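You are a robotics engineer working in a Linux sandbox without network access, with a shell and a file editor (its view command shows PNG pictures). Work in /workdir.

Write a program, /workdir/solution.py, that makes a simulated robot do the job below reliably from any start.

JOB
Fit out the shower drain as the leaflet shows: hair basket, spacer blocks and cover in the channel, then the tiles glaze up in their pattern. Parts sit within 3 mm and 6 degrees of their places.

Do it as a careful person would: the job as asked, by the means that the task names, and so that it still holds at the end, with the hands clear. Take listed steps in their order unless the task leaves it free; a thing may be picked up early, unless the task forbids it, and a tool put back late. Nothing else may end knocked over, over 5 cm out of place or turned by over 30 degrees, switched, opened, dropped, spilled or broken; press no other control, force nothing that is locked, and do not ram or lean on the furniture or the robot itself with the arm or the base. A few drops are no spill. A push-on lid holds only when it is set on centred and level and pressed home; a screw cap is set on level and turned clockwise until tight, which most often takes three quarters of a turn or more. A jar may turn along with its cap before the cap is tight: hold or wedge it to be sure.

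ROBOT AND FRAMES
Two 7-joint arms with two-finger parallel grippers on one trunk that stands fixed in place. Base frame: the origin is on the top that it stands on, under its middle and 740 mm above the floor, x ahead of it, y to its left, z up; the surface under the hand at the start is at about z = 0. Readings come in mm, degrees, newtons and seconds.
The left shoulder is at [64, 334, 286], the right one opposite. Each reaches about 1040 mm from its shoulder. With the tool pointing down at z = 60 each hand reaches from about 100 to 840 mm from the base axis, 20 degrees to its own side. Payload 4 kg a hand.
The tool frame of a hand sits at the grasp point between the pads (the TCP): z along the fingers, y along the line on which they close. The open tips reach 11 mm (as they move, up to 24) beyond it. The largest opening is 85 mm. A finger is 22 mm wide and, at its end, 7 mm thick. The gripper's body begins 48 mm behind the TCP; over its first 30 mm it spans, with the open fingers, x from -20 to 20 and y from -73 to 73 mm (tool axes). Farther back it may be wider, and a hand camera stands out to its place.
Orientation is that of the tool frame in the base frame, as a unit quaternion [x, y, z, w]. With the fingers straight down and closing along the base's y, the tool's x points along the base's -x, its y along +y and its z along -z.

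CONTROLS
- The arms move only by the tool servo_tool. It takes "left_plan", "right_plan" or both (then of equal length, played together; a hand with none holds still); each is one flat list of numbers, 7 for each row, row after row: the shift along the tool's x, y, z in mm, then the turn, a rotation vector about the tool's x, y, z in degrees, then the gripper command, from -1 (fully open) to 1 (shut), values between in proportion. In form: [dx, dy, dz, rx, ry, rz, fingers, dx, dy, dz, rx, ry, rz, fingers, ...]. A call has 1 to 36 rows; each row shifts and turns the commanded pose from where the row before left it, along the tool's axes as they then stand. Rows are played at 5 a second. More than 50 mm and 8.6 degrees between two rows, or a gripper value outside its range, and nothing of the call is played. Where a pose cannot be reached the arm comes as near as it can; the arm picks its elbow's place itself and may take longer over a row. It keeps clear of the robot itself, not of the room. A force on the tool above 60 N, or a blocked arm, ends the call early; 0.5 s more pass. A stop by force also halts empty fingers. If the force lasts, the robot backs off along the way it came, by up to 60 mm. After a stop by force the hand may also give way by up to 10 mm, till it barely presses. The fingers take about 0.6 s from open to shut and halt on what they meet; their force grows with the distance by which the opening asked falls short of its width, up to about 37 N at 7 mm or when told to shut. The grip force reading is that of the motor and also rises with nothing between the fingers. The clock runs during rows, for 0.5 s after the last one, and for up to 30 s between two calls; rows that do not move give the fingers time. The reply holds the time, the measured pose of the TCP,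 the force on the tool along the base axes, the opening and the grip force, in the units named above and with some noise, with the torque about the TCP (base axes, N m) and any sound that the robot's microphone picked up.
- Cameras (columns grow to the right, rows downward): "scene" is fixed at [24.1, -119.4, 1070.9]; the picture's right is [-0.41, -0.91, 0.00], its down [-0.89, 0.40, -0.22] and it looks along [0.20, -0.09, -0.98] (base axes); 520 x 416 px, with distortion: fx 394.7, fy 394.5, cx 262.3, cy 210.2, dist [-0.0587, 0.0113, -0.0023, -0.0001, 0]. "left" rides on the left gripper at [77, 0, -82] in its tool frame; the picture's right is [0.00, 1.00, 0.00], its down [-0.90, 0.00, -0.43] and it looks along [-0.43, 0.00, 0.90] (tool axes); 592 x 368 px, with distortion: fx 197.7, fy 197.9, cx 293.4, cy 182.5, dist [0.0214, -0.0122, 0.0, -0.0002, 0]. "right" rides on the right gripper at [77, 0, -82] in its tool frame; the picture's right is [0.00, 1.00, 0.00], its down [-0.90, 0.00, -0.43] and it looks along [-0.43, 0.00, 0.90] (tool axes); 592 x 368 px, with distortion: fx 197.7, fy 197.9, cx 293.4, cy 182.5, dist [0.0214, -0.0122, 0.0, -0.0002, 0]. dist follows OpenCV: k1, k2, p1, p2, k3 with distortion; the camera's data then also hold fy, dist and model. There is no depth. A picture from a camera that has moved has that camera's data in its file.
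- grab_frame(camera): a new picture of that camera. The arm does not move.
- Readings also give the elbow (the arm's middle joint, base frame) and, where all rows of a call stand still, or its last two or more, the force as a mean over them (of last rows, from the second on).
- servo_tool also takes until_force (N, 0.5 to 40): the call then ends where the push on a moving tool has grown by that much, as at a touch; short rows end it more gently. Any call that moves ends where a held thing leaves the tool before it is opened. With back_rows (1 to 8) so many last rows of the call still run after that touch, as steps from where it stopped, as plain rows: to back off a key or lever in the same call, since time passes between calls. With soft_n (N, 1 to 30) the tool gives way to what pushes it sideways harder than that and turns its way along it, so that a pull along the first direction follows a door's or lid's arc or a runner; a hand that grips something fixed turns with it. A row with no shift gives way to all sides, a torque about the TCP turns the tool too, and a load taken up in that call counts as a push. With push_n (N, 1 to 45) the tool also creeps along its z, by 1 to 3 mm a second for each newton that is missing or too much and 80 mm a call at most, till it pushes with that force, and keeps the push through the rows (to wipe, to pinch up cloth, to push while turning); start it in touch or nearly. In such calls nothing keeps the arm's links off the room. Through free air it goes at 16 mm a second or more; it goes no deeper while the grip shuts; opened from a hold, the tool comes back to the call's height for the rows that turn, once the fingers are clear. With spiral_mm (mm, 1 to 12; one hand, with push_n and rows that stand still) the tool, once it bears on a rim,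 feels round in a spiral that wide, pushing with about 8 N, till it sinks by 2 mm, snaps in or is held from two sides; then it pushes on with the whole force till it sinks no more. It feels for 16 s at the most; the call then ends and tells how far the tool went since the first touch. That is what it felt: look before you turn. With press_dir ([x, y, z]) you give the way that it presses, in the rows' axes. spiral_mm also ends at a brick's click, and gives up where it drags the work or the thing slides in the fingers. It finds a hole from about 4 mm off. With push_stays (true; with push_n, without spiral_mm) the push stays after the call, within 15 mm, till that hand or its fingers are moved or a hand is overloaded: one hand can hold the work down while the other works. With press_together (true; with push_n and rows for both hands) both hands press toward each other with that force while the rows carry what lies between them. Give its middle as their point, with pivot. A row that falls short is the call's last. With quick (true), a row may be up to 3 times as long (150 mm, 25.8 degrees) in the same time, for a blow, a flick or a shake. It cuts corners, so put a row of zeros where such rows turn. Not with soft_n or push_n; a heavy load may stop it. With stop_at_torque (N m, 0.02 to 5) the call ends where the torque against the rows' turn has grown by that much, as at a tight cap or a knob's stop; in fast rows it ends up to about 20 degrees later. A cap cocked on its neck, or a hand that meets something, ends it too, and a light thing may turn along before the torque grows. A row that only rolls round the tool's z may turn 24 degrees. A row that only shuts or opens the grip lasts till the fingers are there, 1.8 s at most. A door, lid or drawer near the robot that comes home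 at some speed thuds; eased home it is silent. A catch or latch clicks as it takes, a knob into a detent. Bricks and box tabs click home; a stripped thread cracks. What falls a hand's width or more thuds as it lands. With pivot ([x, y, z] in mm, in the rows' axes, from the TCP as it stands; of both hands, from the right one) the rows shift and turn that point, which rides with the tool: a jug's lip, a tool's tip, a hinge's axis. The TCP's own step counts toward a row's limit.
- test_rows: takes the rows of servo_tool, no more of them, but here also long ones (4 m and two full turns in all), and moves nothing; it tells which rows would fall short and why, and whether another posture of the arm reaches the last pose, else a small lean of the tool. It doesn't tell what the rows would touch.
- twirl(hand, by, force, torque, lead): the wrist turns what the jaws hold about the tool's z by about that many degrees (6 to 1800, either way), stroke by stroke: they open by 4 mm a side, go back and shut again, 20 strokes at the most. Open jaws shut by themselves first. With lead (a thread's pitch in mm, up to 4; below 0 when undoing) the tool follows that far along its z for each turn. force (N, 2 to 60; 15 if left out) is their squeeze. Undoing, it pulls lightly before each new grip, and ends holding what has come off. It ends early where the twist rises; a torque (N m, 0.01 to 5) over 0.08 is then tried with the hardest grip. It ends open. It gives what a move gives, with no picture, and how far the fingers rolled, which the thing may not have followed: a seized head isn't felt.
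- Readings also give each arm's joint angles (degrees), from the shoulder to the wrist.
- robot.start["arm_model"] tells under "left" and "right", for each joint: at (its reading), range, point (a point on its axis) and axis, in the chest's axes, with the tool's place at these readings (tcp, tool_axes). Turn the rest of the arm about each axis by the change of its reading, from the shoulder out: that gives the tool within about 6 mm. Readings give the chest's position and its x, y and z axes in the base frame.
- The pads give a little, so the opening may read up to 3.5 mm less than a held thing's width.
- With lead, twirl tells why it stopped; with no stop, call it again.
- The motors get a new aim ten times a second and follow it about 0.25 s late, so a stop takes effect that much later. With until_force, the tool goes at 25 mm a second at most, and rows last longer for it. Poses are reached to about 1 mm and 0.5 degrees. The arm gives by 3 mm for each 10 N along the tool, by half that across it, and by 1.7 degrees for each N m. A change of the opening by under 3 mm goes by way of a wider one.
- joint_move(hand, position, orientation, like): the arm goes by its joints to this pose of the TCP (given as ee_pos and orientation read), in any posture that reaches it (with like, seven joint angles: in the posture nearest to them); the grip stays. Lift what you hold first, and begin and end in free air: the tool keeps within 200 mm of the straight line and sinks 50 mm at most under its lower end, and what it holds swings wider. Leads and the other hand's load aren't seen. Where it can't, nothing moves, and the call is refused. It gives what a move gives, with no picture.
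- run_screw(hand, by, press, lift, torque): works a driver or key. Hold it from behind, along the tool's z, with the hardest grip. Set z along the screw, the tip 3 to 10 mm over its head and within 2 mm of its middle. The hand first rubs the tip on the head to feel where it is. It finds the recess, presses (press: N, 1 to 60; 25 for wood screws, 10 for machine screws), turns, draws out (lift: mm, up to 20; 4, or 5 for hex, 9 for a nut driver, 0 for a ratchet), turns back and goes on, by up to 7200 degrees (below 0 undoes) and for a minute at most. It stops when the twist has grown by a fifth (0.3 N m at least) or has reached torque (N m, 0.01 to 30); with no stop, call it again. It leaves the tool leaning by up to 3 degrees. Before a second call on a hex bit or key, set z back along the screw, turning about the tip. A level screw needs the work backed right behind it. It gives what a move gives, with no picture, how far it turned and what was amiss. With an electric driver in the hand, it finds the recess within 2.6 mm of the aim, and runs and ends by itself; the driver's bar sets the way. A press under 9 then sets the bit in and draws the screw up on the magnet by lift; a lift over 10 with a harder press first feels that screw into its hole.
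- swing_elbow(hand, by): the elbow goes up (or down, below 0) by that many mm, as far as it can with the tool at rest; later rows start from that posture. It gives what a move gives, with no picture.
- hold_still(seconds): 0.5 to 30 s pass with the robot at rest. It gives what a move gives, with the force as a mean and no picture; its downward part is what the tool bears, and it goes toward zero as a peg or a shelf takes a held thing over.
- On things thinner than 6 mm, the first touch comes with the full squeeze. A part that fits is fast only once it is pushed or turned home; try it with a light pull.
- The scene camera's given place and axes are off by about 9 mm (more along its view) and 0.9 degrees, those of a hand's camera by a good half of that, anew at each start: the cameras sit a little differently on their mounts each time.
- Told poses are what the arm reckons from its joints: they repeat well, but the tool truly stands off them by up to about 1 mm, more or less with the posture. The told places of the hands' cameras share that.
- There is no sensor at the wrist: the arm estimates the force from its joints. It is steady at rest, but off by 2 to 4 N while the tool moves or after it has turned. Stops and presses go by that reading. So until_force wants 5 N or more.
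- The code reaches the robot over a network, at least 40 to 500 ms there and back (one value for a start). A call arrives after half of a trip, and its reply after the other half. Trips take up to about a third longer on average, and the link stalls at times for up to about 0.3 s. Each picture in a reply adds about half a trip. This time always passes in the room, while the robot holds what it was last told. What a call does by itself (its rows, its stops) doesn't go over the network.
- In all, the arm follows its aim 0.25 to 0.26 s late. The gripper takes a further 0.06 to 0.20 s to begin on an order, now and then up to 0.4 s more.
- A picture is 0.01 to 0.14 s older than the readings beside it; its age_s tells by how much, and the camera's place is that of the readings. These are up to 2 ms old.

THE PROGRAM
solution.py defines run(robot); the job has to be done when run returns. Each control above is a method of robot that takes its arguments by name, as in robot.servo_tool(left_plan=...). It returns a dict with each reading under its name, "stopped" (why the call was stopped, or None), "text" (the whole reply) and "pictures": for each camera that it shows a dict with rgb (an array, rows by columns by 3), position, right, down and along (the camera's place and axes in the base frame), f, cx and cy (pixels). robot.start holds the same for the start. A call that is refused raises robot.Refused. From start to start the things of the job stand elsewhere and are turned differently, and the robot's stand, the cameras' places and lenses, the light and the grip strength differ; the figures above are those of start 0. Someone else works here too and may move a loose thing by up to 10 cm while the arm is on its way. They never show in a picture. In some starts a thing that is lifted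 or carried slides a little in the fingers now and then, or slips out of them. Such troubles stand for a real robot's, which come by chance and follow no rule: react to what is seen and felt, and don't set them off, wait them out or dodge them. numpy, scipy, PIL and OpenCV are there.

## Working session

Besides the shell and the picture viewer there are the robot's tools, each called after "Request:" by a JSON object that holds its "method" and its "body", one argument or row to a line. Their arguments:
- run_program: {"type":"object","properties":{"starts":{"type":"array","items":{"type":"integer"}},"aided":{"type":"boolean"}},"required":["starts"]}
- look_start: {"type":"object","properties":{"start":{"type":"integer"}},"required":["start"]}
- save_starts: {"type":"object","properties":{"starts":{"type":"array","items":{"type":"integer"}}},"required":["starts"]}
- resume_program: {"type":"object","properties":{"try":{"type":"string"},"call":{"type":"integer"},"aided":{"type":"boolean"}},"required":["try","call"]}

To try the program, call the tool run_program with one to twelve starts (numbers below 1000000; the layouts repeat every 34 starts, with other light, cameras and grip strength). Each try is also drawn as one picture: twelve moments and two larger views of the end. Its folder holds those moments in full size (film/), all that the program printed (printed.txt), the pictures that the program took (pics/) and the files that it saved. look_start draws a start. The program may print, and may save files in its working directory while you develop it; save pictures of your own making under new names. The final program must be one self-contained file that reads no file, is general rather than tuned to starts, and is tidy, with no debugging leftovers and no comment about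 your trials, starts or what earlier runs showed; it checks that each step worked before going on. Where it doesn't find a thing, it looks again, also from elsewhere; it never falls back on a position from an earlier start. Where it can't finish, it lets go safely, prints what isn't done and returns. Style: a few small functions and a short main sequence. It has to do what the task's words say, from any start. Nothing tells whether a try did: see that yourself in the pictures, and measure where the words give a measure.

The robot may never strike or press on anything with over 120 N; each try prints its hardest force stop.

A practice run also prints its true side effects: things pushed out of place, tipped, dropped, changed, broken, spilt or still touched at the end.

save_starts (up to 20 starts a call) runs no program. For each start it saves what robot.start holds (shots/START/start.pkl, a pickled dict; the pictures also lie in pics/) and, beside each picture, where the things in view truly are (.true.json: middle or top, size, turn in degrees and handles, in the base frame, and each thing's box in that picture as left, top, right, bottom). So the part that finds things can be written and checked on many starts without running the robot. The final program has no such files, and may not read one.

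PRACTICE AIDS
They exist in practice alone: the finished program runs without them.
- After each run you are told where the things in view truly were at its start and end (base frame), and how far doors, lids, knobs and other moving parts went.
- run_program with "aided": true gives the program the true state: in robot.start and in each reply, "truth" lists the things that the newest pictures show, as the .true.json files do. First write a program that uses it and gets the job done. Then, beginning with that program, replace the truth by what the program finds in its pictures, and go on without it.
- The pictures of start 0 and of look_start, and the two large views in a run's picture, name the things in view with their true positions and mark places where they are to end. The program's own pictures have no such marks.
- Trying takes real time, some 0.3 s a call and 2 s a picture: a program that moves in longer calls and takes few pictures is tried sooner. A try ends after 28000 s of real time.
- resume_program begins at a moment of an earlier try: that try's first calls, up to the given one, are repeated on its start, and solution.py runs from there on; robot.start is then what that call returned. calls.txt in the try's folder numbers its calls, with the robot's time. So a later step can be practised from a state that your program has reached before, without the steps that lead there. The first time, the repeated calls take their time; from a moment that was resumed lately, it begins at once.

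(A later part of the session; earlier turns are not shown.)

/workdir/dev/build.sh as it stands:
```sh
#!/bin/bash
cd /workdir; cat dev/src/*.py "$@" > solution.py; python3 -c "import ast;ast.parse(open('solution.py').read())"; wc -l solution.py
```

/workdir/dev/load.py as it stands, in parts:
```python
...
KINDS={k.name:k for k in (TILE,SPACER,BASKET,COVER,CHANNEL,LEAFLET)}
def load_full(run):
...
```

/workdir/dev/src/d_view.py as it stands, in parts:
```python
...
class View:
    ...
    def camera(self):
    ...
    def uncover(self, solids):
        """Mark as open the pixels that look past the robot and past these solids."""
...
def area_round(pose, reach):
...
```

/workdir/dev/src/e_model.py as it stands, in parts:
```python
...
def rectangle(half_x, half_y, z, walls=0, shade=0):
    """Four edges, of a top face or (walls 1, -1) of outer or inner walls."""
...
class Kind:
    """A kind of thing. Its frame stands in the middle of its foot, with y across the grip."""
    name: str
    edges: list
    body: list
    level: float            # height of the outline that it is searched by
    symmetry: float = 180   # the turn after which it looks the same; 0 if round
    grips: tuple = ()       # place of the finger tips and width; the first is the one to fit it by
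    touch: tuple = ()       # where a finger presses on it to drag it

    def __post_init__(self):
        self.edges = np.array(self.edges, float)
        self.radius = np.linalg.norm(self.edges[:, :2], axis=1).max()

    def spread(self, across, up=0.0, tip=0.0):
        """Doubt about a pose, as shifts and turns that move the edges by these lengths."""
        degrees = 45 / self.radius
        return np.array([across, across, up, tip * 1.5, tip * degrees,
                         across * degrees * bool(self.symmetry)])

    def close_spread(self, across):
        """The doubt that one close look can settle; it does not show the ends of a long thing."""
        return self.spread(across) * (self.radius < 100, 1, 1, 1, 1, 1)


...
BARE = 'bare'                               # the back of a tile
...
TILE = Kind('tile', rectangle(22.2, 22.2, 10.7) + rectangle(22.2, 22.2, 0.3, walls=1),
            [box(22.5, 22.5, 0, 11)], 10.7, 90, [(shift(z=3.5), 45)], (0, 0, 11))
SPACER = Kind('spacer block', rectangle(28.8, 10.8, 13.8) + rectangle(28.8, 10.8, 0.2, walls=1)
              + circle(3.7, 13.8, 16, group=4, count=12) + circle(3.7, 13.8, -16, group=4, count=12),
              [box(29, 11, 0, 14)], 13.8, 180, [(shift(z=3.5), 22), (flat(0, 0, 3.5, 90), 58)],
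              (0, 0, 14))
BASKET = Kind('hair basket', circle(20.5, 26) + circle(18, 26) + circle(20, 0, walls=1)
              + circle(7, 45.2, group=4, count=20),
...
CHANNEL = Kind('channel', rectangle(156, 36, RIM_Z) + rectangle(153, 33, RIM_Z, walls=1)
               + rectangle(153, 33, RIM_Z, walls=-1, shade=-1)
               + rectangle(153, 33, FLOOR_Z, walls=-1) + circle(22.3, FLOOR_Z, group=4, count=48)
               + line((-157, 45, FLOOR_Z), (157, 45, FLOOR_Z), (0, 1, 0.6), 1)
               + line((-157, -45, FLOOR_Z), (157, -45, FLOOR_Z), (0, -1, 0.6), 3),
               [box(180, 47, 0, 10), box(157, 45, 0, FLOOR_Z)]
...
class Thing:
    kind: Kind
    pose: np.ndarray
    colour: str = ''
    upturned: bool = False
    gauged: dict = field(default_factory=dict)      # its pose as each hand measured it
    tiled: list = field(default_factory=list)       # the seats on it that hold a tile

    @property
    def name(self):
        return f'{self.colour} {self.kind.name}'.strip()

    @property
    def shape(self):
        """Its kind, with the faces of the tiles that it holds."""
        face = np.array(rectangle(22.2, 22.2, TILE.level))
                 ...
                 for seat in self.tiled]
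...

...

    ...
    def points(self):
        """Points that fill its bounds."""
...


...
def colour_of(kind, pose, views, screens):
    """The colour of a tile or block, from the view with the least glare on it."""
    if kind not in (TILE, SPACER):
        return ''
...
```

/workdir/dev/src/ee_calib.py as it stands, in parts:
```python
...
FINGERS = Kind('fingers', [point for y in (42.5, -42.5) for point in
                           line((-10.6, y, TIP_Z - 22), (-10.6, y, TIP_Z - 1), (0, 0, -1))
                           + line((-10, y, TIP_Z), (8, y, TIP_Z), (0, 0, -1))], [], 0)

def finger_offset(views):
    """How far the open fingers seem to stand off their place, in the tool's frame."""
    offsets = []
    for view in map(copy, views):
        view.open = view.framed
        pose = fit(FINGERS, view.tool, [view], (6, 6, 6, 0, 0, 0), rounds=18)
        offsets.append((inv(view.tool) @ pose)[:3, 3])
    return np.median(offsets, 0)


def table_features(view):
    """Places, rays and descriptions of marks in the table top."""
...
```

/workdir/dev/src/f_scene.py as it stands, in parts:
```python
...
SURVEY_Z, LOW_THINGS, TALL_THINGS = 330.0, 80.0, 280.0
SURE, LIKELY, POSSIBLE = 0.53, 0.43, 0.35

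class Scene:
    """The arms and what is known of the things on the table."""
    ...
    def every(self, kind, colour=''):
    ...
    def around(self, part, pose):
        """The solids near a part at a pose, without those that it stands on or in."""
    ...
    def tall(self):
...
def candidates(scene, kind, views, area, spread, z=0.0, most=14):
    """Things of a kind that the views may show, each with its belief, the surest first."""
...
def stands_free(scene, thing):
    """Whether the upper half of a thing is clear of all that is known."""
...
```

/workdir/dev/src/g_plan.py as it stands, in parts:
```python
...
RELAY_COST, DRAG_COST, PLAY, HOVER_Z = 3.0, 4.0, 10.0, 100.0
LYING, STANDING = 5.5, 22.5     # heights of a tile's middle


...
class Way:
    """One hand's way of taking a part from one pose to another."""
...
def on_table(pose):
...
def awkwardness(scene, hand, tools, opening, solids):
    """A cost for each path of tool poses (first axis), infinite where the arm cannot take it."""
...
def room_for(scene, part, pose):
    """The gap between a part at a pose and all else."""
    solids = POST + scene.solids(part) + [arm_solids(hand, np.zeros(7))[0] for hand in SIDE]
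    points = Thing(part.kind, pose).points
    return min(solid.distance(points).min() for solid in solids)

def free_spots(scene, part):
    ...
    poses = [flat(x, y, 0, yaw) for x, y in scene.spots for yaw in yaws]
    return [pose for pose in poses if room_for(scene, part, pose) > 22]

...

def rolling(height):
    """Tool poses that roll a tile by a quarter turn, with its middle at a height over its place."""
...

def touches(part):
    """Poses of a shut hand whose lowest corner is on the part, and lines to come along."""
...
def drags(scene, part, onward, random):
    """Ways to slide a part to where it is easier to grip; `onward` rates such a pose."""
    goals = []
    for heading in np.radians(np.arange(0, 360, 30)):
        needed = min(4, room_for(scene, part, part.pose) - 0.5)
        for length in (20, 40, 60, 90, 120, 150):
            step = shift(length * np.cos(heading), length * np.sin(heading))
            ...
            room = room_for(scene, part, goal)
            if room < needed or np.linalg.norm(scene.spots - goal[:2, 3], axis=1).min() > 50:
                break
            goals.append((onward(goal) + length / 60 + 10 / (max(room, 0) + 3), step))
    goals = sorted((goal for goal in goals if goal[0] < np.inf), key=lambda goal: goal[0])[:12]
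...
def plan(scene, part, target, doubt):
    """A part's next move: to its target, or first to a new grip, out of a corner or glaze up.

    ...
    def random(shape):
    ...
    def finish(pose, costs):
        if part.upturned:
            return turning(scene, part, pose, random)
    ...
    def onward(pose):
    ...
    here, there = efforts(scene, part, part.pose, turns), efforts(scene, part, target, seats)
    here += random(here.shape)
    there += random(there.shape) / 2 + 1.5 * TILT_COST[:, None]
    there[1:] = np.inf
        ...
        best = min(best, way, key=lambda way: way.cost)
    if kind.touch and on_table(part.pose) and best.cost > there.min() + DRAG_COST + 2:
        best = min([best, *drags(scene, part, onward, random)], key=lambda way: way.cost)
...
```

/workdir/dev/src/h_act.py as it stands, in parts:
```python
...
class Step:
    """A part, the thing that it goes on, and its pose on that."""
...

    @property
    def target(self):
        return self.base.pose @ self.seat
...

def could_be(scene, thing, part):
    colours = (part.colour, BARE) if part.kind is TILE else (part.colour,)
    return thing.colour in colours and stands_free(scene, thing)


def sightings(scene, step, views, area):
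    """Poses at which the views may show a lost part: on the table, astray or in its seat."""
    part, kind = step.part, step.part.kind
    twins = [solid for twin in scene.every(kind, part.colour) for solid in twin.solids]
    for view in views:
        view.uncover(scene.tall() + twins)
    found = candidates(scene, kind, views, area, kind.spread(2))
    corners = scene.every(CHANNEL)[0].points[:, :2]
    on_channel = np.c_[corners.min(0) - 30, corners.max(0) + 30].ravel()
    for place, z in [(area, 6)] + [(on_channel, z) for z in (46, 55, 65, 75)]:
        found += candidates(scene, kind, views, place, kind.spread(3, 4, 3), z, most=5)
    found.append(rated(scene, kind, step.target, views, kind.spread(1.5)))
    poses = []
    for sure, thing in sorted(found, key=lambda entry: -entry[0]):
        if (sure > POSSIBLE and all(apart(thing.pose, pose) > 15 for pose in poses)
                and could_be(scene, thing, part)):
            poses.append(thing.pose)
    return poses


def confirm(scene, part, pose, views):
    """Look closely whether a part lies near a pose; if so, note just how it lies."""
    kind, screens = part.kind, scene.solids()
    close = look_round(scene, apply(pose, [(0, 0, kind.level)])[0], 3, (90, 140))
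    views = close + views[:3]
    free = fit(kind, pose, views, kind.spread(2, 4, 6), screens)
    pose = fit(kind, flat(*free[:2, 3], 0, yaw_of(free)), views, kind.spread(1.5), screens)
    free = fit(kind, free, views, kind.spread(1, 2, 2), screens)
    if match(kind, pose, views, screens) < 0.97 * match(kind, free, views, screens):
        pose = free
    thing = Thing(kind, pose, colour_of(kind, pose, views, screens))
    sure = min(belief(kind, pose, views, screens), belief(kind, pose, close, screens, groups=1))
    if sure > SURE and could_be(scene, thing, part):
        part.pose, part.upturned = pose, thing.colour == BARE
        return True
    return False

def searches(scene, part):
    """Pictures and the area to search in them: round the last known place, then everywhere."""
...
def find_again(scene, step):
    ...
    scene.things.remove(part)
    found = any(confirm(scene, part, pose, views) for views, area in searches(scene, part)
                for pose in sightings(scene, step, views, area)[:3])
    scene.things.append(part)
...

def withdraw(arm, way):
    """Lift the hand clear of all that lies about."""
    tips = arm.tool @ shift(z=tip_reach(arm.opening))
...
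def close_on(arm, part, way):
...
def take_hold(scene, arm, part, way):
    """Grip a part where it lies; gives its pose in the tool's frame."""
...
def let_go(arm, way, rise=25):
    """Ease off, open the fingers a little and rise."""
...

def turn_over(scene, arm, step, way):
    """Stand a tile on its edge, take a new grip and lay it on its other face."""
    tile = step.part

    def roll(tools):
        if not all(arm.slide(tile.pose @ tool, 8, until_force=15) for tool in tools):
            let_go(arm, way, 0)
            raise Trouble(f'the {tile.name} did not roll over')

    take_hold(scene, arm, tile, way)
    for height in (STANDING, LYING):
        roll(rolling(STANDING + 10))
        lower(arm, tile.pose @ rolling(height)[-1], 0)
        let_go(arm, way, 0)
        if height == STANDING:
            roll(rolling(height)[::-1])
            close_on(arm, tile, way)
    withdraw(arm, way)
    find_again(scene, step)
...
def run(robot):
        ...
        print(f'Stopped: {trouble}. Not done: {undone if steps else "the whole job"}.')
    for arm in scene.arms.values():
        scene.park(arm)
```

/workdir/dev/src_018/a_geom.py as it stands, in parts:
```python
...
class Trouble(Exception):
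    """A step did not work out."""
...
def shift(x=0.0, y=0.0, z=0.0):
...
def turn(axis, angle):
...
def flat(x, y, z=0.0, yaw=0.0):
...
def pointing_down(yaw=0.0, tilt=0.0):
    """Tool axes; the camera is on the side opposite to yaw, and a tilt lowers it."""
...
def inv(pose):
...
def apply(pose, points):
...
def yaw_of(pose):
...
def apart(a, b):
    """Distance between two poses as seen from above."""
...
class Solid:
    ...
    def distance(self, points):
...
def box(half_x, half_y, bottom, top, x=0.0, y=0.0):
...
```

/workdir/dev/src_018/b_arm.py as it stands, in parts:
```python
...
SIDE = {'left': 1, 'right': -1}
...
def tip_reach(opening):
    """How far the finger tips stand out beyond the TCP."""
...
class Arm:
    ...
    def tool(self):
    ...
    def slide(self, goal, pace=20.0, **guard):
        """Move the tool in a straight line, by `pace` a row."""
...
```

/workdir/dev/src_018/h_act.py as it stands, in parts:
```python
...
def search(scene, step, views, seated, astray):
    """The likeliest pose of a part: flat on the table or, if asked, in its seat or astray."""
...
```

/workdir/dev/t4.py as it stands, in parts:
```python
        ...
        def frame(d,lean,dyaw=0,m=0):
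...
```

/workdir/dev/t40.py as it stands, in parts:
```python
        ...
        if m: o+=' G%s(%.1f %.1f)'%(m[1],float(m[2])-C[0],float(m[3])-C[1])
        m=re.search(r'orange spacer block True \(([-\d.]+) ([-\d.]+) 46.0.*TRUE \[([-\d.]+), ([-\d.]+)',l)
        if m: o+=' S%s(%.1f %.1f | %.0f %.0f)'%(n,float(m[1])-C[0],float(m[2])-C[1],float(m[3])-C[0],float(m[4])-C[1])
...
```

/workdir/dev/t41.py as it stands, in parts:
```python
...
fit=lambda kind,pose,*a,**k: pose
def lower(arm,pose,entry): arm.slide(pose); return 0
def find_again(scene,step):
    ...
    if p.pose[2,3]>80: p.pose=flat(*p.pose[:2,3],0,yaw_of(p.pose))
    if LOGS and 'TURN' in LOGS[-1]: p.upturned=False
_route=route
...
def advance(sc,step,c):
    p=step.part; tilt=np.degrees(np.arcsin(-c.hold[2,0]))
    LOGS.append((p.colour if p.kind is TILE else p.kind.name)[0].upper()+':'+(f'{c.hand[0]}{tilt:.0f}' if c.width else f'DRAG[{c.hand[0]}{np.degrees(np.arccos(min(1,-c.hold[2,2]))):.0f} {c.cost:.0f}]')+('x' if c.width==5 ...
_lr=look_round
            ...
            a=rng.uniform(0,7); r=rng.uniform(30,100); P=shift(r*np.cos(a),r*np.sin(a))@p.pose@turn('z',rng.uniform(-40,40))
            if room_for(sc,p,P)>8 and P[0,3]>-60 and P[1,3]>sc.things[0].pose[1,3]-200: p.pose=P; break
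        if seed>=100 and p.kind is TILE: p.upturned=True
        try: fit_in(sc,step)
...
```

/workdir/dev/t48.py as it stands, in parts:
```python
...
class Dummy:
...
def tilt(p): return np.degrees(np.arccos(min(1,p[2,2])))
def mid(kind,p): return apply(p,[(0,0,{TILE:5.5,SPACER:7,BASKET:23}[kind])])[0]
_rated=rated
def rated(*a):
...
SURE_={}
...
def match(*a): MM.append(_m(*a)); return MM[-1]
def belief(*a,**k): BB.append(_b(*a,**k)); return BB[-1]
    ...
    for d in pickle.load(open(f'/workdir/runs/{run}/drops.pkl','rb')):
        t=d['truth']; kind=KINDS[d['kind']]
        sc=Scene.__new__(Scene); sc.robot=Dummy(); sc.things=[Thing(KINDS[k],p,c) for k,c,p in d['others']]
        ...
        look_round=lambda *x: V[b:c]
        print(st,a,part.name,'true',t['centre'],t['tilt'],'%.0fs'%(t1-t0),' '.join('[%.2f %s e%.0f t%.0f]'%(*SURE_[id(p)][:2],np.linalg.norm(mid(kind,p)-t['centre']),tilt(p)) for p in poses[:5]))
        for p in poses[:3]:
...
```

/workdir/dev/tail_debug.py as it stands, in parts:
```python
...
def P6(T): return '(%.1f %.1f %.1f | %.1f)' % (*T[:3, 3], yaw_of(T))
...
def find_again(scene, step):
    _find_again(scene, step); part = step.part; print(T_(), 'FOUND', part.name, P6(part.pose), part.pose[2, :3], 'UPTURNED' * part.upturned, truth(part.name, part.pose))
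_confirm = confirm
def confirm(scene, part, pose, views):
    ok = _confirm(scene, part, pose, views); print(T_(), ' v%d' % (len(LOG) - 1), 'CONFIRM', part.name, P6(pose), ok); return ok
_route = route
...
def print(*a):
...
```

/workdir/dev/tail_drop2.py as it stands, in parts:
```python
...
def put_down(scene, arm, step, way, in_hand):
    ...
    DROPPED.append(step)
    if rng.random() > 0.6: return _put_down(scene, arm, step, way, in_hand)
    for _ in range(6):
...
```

```bash
cd /workdir; python3 - <<'EOF'
def sub(path, old, new):
    s=open(path).read(); assert s.count(old)==1,(path,old,s.count(old)); open(path,'w').write(s.replace(old,new))
def between(path, a, b, new):
    s=open(path).read(); i=s.index(a); j=s.index(b,i); open(path,'w').write(s[:i]+new+s[j:])
E='dev/src/e_model.py'; C='dev/src/ee_calib.py'; F='dev/src/f_scene.py'; G='dev/src/g_plan.py'; H='dev/src/h_act.py'
between(C,'def finger_offset','def table_features','''def finger_offset(views):
    """How far the open fingers seem to stand off their place, in the tool's frame."""
    view = copy(views[0])
    view.open, view.rgb = view.framed, np.max([each.rgb for each in views], 0)
    starts = shift(*np.outer(view.camera[:3, 2], (-14, -7, 0, 7, 14))) @ view.tool
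    poses = [fit(FINGERS, start, [view], (6, 6, 6, 0, 0, 0), rounds=18) for start in starts]
    best = max(poses, key=lambda pose: match(FINGERS, pose, [view], ()))
    return (inv(view.tool) @ best)[:3, 3]


''')
sub(E,'''    touch: tuple = ()       # where a finger presses on it to drag it
''','''    touch: tuple = ()       # where a finger presses on it to drag it
    rolls: tuple = ()       # if it lies wrongly: its middle's heights as quarter turns right it
''')
sub(E,'''BASKET = Kind(''','''TILE_GLAZE_DOWN = replace(TILE, rolls=(5.5, 22.5, 5.5))
SPACER_ON_SIDE = Kind('spacer block', rectangle(6.8, 28.8, 21.8) + rectangle(6.8, 28.8, 0.2, walls=1),
                      [box(7, 29, 0, 22)], 21.8, 180, [(shift(z=8), 58), (flat(0, 0, 8, 90), 14)],
                      (0, 0, 22), rolls=(11, 7))
BASKET = Kind(''')
sub(E,'''    upturned: bool = False
''','')
sub(E,'''    if kind not in (TILE, SPACER):''','''    if kind not in (TILE, SPACER, SPACER_ON_SIDE):''')
sub(F,'''    for arm in scene.arms.values():
        if arm.tool[2, 3] < SURVEY_Z:
            arm.slide(shift(z=SURVEY_Z - arm.tool[2, 3]) @ arm.tool, 40)
''','''    for arm in scene.arms.values():
        arm.slide(shift(z=max(SURVEY_Z - arm.tool[2, 3], 0)) @ arm.tool, 40)
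''')
sub(G,'''LYING, STANDING = 5.5, 22.5     # heights of a tile's middle
''','')
sub(G,'''    """The gap between a part at a pose and all else."""''','''    """The gaps between a part at a pose and each solid."""''')
sub(G,'''    return min(solid.distance(points).min() for solid in solids)''','''    return np.array([solid.distance(points).min() for solid in solids])''')
sub(G,'''room_for(scene, part, pose) > 22]''','''room_for(scene, part, pose).min() > 22]''')
between(G,'def rolling(','def touches','''def rolling(kind, height):
    """Tool poses that roll a part by a quarter turn, with its middle at a height over its place."""
    corner_clear = (9.3 - min(kind.rolls)) * np.sqrt(2)
    return (shift(z=height) @ pointing_down(0, np.linspace(-45, 45, 7))
            @ shift(z=-tip_reach(kind.grips[0][1]) - corner_clear))


def turning(scene, part, pose, random):
    """The easiest way to right a part where it lies."""
    kind, width, solids = part.kind, part.kind.grips[0][1], scene.around(part, pose)
    starts = pose @ turn('z', np.arange(0, 360, kind.symmetry))
    path = np.concatenate([rolling(kind, height)[::3] for height in (*kind.rolls[:2], HOVER_Z)])
    costs = [awkwardness(scene, hand, starts @ path[:, None], width + PLAY, solids)
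             for hand in SIDE] + random((2, len(starts))) + (0 if on_table(pose) else np.inf)
    hand, k = np.unravel_index(costs.argmin(), costs.shape)
    return Way('turn over', costs.min(), list(SIDE)[hand], width, path[0], starts[k], starts[k])


''')
sub(G,'''    goals = []
    for heading in np.radians(np.arange(0, 360, 30)):
        needed = min(4, room_for(scene, part, part.pose) - 0.5)
''','''    goals, needed = [], np.minimum(4, room_for(scene, part, part.pose) - 0.5)
    for heading in np.radians(np.arange(0, 360, 30)):
''')
sub(G,'''            if room < needed or np.linalg.norm(scene.spots - goal[:2, 3], axis=1).min() > 50:
                break
            goals.append((onward(goal) + length / 60 + 10 / (max(room, 0) + 3), step))''','''            if any(room < needed) or np.linalg.norm(scene.spots - goal[:2, 3], axis=1).min() > 50:
                break
            goals.append((onward(goal) + length / 60 + 10 / (room.min().clip(0) + 3), step))''')
sub(G,'''        if part.upturned:''','''        if kind.rolls:''')
sub(G,'''    here += random(here.shape)
''','''    here += random(here.shape) / 2 + random(len(turns))
''')
sub(G,'''    """A part's next move: to its target, or first to a new grip, out of a corner or glaze up.''','''    """A part's next move: to its target, or first to a new grip, out of a corner or right way up.''')
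sub(G,'''best.cost > there.min() + DRAG_COST + 2:''','''best.cost > min(there.min(), 5) + DRAG_COST + 2:''')
sub(H,'''    @property
    def target(self):''','''    def __post_init__(self):
        self.kind = self.part.kind

    @property
    def target(self):''')
between(H,'def could_be(','def searches','''def could_be(scene, thing, part):
    colours = (part.colour, BARE) if thing.kind is TILE else (part.colour,)
    return thing.colour in colours and stands_free(scene, thing)


def sightings(scene, step, views, area):
    """What the views show that may be a lost part: on the table, astray or in its seat."""
    twins = [solid for twin in scene.every(step.kind, step.part.colour) for solid in twin.solids]
    for view in views:
        view.uncover(scene.tall() + twins)
    corners = scene.every(CHANNEL)[0].points[:, :2]
    on_channel = np.c_[corners.min(0) - 30, corners.max(0) + 30].ravel()
    found, things = [rated(scene, step.kind, step.target, views, step.kind.spread(1.5))], []
    for kind in (SPACER, SPACER_ON_SIDE) if step.kind is SPACER else (step.kind,):
        found += candidates(scene, kind, views, area, kind.spread(2))
        for place, z in [(area, 6)] + [(on_channel, z) for z in (46, 55, 65, 75)]:
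            found += candidates(scene, kind, views, place, kind.spread(3, 4, 3), z, most=5)
    for sure, thing in sorted(found, key=lambda entry: -entry[0]):
        new = all(apart(thing.pose, each.pose) > 15 for each in things if each.kind is thing.kind)
        if sure > POSSIBLE and new and could_be(scene, thing, step.part):
            things.append(thing)
    return things


def confirm(scene, part, sighting, views):
    """Look closely whether a sighting is the part; if so, note just how it lies."""
    kind, screens = sighting.kind, scene.solids()
    close = look_round(scene, apply(sighting.pose, [(0, 0, kind.level)])[0], 3, (90, 140))
    views = close + views[:3]
    free = fit(kind, sighting.pose, views, kind.spread(2, 4, 6), screens)
    pose = fit(kind, flat(*free[:2, 3], 0, yaw_of(free)), views, kind.spread(1.5), screens)
    free = fit(kind, free, views, kind.spread(1, 2, 2), screens)
    if match(kind, pose, views, screens) < 0.97 * match(kind, free, views, screens):
        pose = free
    thing = Thing(kind, pose, colour_of(kind, pose, views, screens))
    sure = min(belief(kind, pose, views, screens), belief(kind, pose, close, screens, groups=1))
    if sure > SURE and could_be(scene, thing, part):
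        part.pose, part.kind = pose, TILE_GLAZE_DOWN if thing.colour == BARE else kind
        return True
    return False


''')
sub(H,'''    found = any(confirm(scene, part, pose, views) for views, area in searches(scene, part)
                for pose in sightings(scene, step, views, area)[:3])''','''    found = any(confirm(scene, part, sighting, views) for views, area in searches(scene, part)
                for sighting in sightings(scene, step, views, area)[:3])''')
between(H,'def turn_over(','    withdraw(arm, way)\n    find_again','''def turn_over(scene, arm, step, way):
    """Right a part by quarter turns, taking a new grip between them."""
    part, heights = step.part, step.part.kind.rolls

    def roll(tools):
        if not all(arm.slide(part.pose @ tool, 8, until_force=15) for tool in tools):
            let_go(arm, way, 0)
            raise Trouble(f'the {part.name} did not roll over')

    take_hold(scene, arm, part, way)
    for k in range(1, len(heights)):
        if k > 1:
            roll(rolling(part.kind, heights[k - 1])[::-1])
            close_on(arm, part, way)
        roll(rolling(part.kind, max(heights) + 10))
        lower(arm, part.pose @ rolling(part.kind, heights[k])[-1], 0)
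        let_go(arm, way, 0)
''')
D='dev/tail_debug.py'
sub(D,"'UPTURNED' * part.upturned","'UPTURNED' * bool(part.kind.rolls)")
sub(D,"'CONFIRM', part.name, P6(pose), ok","'CONFIRM', part.name, P6(pose.pose), pose.kind.rolls, ok")
sub('dev/t41.py',"p.upturned=False","p.kind=step.kind")
sub('dev/t41.py',"p.upturned=True","p.kind=TILE_GLAZE_DOWN\n        if seed>=100 and p.kind is SPACER: p.kind=SPACER_ON_SIDE; p.pose=p.pose@turn('z',90)")
sub('dev/t41.py',"room_for(sc,p,P)>8","room_for(sc,p,P).min()>8")
sub('dev/t41.py',"p.colour if p.kind is TILE","p.colour if step.kind is TILE")
s=open('dev/t48.py').read()
s=s.replace("SURE_[id(p)][:2],np.linalg.norm(mid(kind,p)-t['centre']),tilt(p))","SURE_[id(p.pose)][:2],np.linalg.norm(mid(p.kind,p.pose)-t['centre']),tilt(p.pose))").replace("part.upturned","part.kind.rolls").replace("BASKET:23}","BASKET:23,SPACER_ON_SIDE:11}")
s=s.replace("        t=d['truth'];","        if d['kind']!='spacer block': continue\n        t=d['truth'];")
open('dev/t48.py','w').write(s)
EOF
cat > dev/t52.py <<'EOF'
exec(open('/workdir/dev/t48.py').read().split('for st in sys.argv')[0])
for st in (2022,2027,2031):
    run=f'019_start{st}'; arms,V=load_full(run); t0=float([l for l in open(f'/workdir/runs/{run}/dbg.txt') if 'DROP' in l][-1].split()[0])
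    vs=[v for v in V if v.entry['shared']['t']>t0][:3]; e=vs[0].entry
    sc=Scene.__new__(Scene); sc.robot=Dummy(); sc.things=[Thing(KINDS[k],p,c) for k,c,p in e['things']]; ch=sc.every(CHANNEL)[0]
    tr=[t for v in vs for t in v.entry['truth'] if 'spacer' in t['name'] and t['centre'][2]==11]; print(st,tr and tr[0]['centre'],[v.tool[:2,3].round() for v in vs])
    last=[v for v in V if v.entry['shared']['t']<t0][-1]
    part=Thing(SPACER,shift(*np.mean([apply(v.tool,[(30,0,200)])[0] for v in vs],0)),'orange'); step=Step(part,ch,flat(110,0,46,90)); print(part.pose[:3,3])
    th=sightings(sc,step,vs,area_round(part.pose,230)); print([(round(SURE_[id(t.pose)][0],2),t.kind.rolls,t.pose[:3,3].round()) for t in th])
    look_round=lambda *x: vs
    for t in th[:3]: print(confirm(sc,part,t,[]),part.pose[:3,3],yaw_of(part.pose),part.kind.rolls,BB[-2:])
EOF
export OMP_NUM_THREADS=1; (timeout 570 python3 dev/t52.py > /tmp/a.txt 2>&1 &  timeout 570 python3 dev/t48.py 249 286 403 433 480 570 659 > /tmp/b.txt 2>&1; wait); cat /tmp/a.txt /tmp/b.txt | sed 's/  */ /g; s/array//g; s/np.float64//g; s/orange spacer block/spacer/' | cut -c1-250
```

```text
2022 [477.0, -539.0, 11.0] [([ 298., -480.]), ([ 354., -494.]), ([ 310., -520.])]
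[ 324.57 -495.03 -0.13]
[((0.58), (11, 7), ([ 477., -540., -0.]))]
True [ 477.01 -539.53 0. ] -32.752319136297665 (11, 7) [(0.5799864072656581), (0.5799864072656581)]
2027 [123.0, -298.0, 11.0] [([ 244., -222.]), ([ 244., -282.]), ([ 214., -252.])]
[ 244.08 -251.57 -0.07]
[((0.85), (11, 7), ([ 123., -299., 1.]))]
True [ 122.62 -298.71 0. ] -64.23991398261941 (11, 7) [(0.8423779689602474), (0.8423779689602474)]
2031 [199.0, -243.0, 11.0] [([ 308., -249.]), ([ 348., -290.]), ([ 297., -291.])]
[ 323.27 -276.18 -0.07]
[((0.61), (11, 7), ([ 200., -242., 1.]))]
True [ 199.5 -241.64 0. ] 42.81228580446707 (11, 7) [(0.5706068670601748), (0.5706068670601748)]
249 21 spacer true [401.0, -488.0, 15.0] 178 4s [0.75 orange e1 t4] [0.53 orange e5 t6]
 True (([ 0.12, 1.03, -0.83]), 'tilt 3.6', ()) ratio 0.867 [0.75 0.74]
249 29 spacer true [281.0, -262.0, 63.0] 21 5s [0.84 orange e1 t17]
 True (([-0.12, -0.43, -0.25]), 'tilt 20.9', ()) ratio 0.000 [0.81 0.77]
286 21 spacer true [193.0, -316.0, 53.0] 180 5s [0.86 orange e1 t0] [0.56 orange e4 t5]
 True (([0.06, 0.04, 0.94]), 'tilt 0.2', ()) ratio 0.000 [0.86 0.85]
403 36 spacer true [429.0, -473.0, 15.0] 7 4s [0.80 orange e1 t7] [0.42 orange e7 t0]
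 True (([ 0.29, -0.66, -0.23]), 'tilt 7.3', ()) ratio 0.757 [0.84 0.84]
403 44 spacer true [191.0, -16.0, 7.0] 0 5s [0.78 orange e2 t4] [0.42 orange e6 t0] [0.39 orange e189 t8]
 True (([-0.03, -0.4 , 0. ]), 'tilt 0.0', ()) ratio 1.009 [0.8 0.81]
403 52 spacer true [191.0, -16.0, 7.0] 0 4s 
433 33 spacer true [410.0, -508.0, 15.0] 178 5s [0.75 orange e2 t3] [0.39 orange e5 t6]
 True (([ 0.78, -1.15, 0.5 ]), 'tilt 2.1', ()) ratio 0.680 [0.83 0.88]
433 41 spacer true [292.0, -291.0, 53.0] 0 5s [0.89 orange e1 t4] [0.51 orange e5 t5]
 True (([-0.55, 0.26, 0.09]), 'tilt 1.5', ()) ratio 0.000 [0.89 0.87]
480 26 spacer true [395.0, -640.0, 7.0] 180 5s [0.68 orange e1 t5] [0.42 orange e4 t8]
 True (([-0.39, -0.25, 0. ]), 'tilt 0.0', ()) ratio 0.987 [0.66 0.62]
480 34 spacer true [307.0, -385.0, 63.0] 20 5s [0.86 orange e0 t19] [0.43 orange e5 t15]
 True (([ 0.16, -0.54, 0.3 ]), 'tilt 20.0', ()) ratio 0.000 [0.83 0.79]
570 19 spacer true [152.0, -600.0, 7.0] 180 5s [0.84 orange e1 t1] [0.42 orange e3 t9]
 True (([-0.17, 0.66, -0. ]), 'tilt 0.0', ()) ratio 0.999 [0.84 0.83]
570 27 spacer true [259.0, -429.0, 70.0] 0 5s [0.80 orange e1 t1] [0.49 orange e14 t3]
 True (([-0.28, -0.5 , 0.27]), 'tilt 1.2', ()) ratio 0.428 [0.79 0.78]
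659 21 spacer true [302.0, -612.0, 62.0] 19 5s [0.85 orange e1 t17] [0.53 orange e7 t6]
 True (([ 0.11, -0.36, -0.07]), 'tilt 18.1', ()) ratio 0.000 [0.87 0.88]
659 29 spacer true [416.0, -467.0, 14.0] 0 4s [0.87 orange e0 t1] [0.56 orange e5 t0] [0.47 orange e188 t5]
 True (([ 0.01, -0.02, 0.45]), 'tilt 0.6', ()) ratio 0.809 [0.87 0.82]
```

```bash
cd /workdir; sed -i 's/^SURE, LIKELY, POSSIBLE = 0.53/SURE, LIKELY, POSSIBLE = 0.52/' dev/src/f_scene.py; export OMP_NUM_THREADS=1; (timeout 300 python3 dev/t41.py 101 0 1 2 4 > /tmp/a.txt 2>&1 &  timeout 300 python3 dev/t41.py 101 9 11 16 18 > /tmp/b.txt 2>&1; wait); cat /tmp/a.txt /tmp/b.txt | cut -c1-200
cat > dev/tail_three.py <<'EOF'

_steps = leaflet_steps
def leaflet_steps(scene): return _steps(scene)[:3]
def inspect(scene, steps): pass
EOF
sed 's/if rng.random() > 0.6/if False/' dev/tail_drop2.py > /tmp/drop3.py; dev/build.sh dev/tail_debug.py /tmp/drop3.py dev/tail_three.py
```

```text
0 [ 295. -483.] H:r24 S:l10x> S:r-45xTURN1 S:r10 S:r10> S:r-45xTURN1 S:r0 C:r10 G:l0> G:l-45TURN1 G:r0 G:l10> G:l-45TURN1 G:r10 W:l0> W:l-45TURN1 W:r10 W:l0> W:l-45TURN1 W:r10 B:l-45TURN1 B:l-10 B:r-4
1 [ 295. -383.] H:r10 S:l0x> S:r-45xTURN1 S:l0 S:l0> S:l-45xTURN1 S:r0 C:r10 G:l0> G:r-45TURN1 G:l-10 G:r-45TURN1 G:r0 FAIL(the white tile does not sit in its place [570. -56.]) W:r0> W:l-45TURN0 W:r0
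2 [ 295. -383.] H:r10 S:l10> S:r-45xTURN1 S:l0 S:l0> S:r-45xTURN1 S:r0 C:r10 FAIL(the green tile does not sit in its place [579. -16.]) G:l0> G:l-45TURN1 G:r0 W:l-45TURN1 W:l0 W:r-45TURN1 W:r0 B:l-45T
4 [ 295. -483.] H:r0 S:r-45xTURN2 S:r10 S:DRAG[l32 12]> S:l0> S:l-45xTURN1 S:r0 C:r10 G:l0> G:l-45TURN1 G:r10 G:r38> G:l-45TURN1 G:r10 W:l10> W:l-45TURN1 W:r10 W:l0> W:l-45TURN1 W:r10 B:l-45TURN1 B:l-
9 [ 295. -383.] H:r10 S:DRAG[l32 12]> S:l10> S:r-45xTURN2 S:l0 S:l0x> S:r-45xTURN2 S:r0 C:r10 G:l-45TURN2 G:l-10 G:r-45TURN2 G:r0 W:l0> W:l-45TURN1 W:l0 W:l0> W:l-45TURN1 W:r0 B:l-45TURN1 B:l0 B:r0> B
11 [ 295. -383.] H:r10 S:l0> S:l-45xTURN1 S:l0 S:l0> S:l-45xTURN1 S:r0 C:DRAG[r8 10]> C:l-10 G:l-10> G:l-45TURN1 G:l-10 G:l-45TURN1 G:r0 W:r-45TURN1 W:l0 W:l10> W:r-45TURN1 W:r0 B:l-45TURN1 B:l0 B:l-1
16 [ 295. -383.] H:r10 S:l-45xTURN2 S:l0 S:l-10> S:l-45xTURN1 S:r0 C:r10 G:r38> G:l-45TURN1 G:l-10 G:l0> G:l-45TURN1 G:r0 W:l0> W:l-45TURN1 W:l0 W:l0> W:r-45TURN1 W:r0 B:r-45TURN1 B:l0 B:l-45TURN1 B:r
18 [ 295. -383.] H:r10 S:r0x> S:l-45xTURN1 S:l0 S:r17x> S:l-45xTURN1 S:r0 C:r10 G:l0> G:r-45TURN1 G:l-10 G:l-45TURN1 G:r10 W:l-45TURN1 W:l0 W:l0> W:l-45TURN1 W:r0 B:l-45TURN1 B:l0 B:l-45TURN1 B:r0 18s
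1648 solution.py
```

```bash
cd /workdir; python3 - <<'EOF'
def sub(path, old, new):
    s=open(path).read(); assert s.count(old)==1,(path,old,s.count(old)); open(path,'w').write(s.replace(old,new))
sub('dev/src/g_plan.py','''            if any(room < needed) or np.linalg.norm(scene.spots - goal[:2, 3], axis=1).min() > 50:
                break
            goals.append((onward(goal) + length / 60 + 10 / (room.min().clip(0) + 3), step))''','''            if any(room < needed):
                break
            if np.linalg.norm(scene.spots - goal[:2, 3], axis=1).min() < 50:
                goals.append((onward(goal) + length / 60 + 10 / (room.min().clip(0) + 3), step))''')
EOF
export OMP_NUM_THREADS=1; (timeout 300 python3 dev/t41.py 101 1 > /tmp/a.txt 2>&1 &  timeout 300 python3 dev/t41.py 101 2 > /tmp/b.txt 2>&1; wait); cat /tmp/a.txt /tmp/b.txt
python3 - <<'EOF'
import glob,re
for f in sorted(glob.glob('/workdir/runs/01[25679]*/dbg.txt')):
    L=open(f).read().split('\n')
    for i,l in enumerate(L):
        if 'not where it was' in l:
            prev=[p for p in L[:i] if ' False (' in p]; nx=[p for p in L[i:] if 'FOUND' in p]
            if prev and nx:
                a=[float(x) for x in re.search(r'False \(([-\d. ]+)\| ([-\d.]+)',prev[-1]).group(1).split()]; m=re.search(r'FOUND ([a-z ]+) \(([-\d. ]+)\|',nx[0]); b=[float(x) for x in m.group(2).split()]
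                print(f.split('/')[3],l.split()[0],m.group(1)[-12:],round(a[0]),round(a[1]),'d',round(b[0]-a[0]),round(b[1]-a[1]),'len',round(((b[0]-a[0])**2+(b[1]-a[1])**2)**.5))
EOF
```

```text
1 [ 295. -383.] H:r10 S:l0x> S:r-45xTURN1 S:l0 S:l0> S:l-45xTURN1 S:r0 C:r10 G:l0> G:r-45TURN1 G:l-10 G:r-45TURN1 G:r0 W:DRAG[r16 9]> W:l-45TURN1 W:l0 W:r0> W:l-45TURN0 W:r0 B:l0> B:l-45TURN0 B:l0 B:l-45TURN1 B:r0 23s
2 [ 295. -383.] H:r10 S:l10> S:r-45xTURN1 S:l0 S:l0> S:r-45xTURN1 S:r0 C:r10 G:DRAG[l32 13]> G:r10> G:r-45TURN1 G:l-10 G:l0> G:l-45TURN1 G:r0 W:l-45TURN1 W:l0 W:r-45TURN1 W:r0 B:l-45TURN2 B:l0 B:l0> B:l-45TURN0 B:r0 24s
012_start249 733.4 white tile 92 -126 d -72 -26 len 76
012_start50 1459.6 white tile -110 -215 d 421 -239 len 484
015_start50 275.8 hair basket 255 55 d 4 -85 len 85
016_start480 181.3 hair basket 285 -223 d -5 76 len 76
016_start50 521.5 cover 406 -396 d -16 -48 len 50
016_start530 362.9 spacer block -23 -122 d 35 36 len 50
016_start611 244.0 spacer block 471 -236 d -12 -93 len 93
017_start1001 803.4 blue tile 390 66 d -70 -65 len 96
017_start102 261.5 spacer block 216 -434 d -28 84 len 89
017_start102 555.5 spacer block 413 -377 d -1 -2 len 2
017_start1038 622.7 green tile 146 -171 d 65 -57 len 86
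017_start1186 537.2 white tile 287 105 d -67 35 len 75
019_start2001 3565.9 blue tile 129 -252 d 288 40 len 291
019_start2004 427.9 spacer block 179 -234 d -48 78 len 92
019_start2013 2024.5 blue tile 361 18 d -70 43 len 82
019_start2018 884.1 blue tile 365 -164 d -70 -60 len 92
```

```bash
cd /workdir
ls /tmp/drop3.py dev/tail_three.py; cp /tmp/drop3.py dev/tail_drop3.py; dev/build.sh dev/tail_debug.py dev/tail_drop3.py dev/tail_three.py; grep -n "np.linalg.norm(scene.spots" solution.py
```

```text
/tmp/drop3.py
dev/tail_three.py
1649 solution.py
1056:            if np.linalg.norm(scene.spots - goal[:2, 3], axis=1).min() < 50:
```

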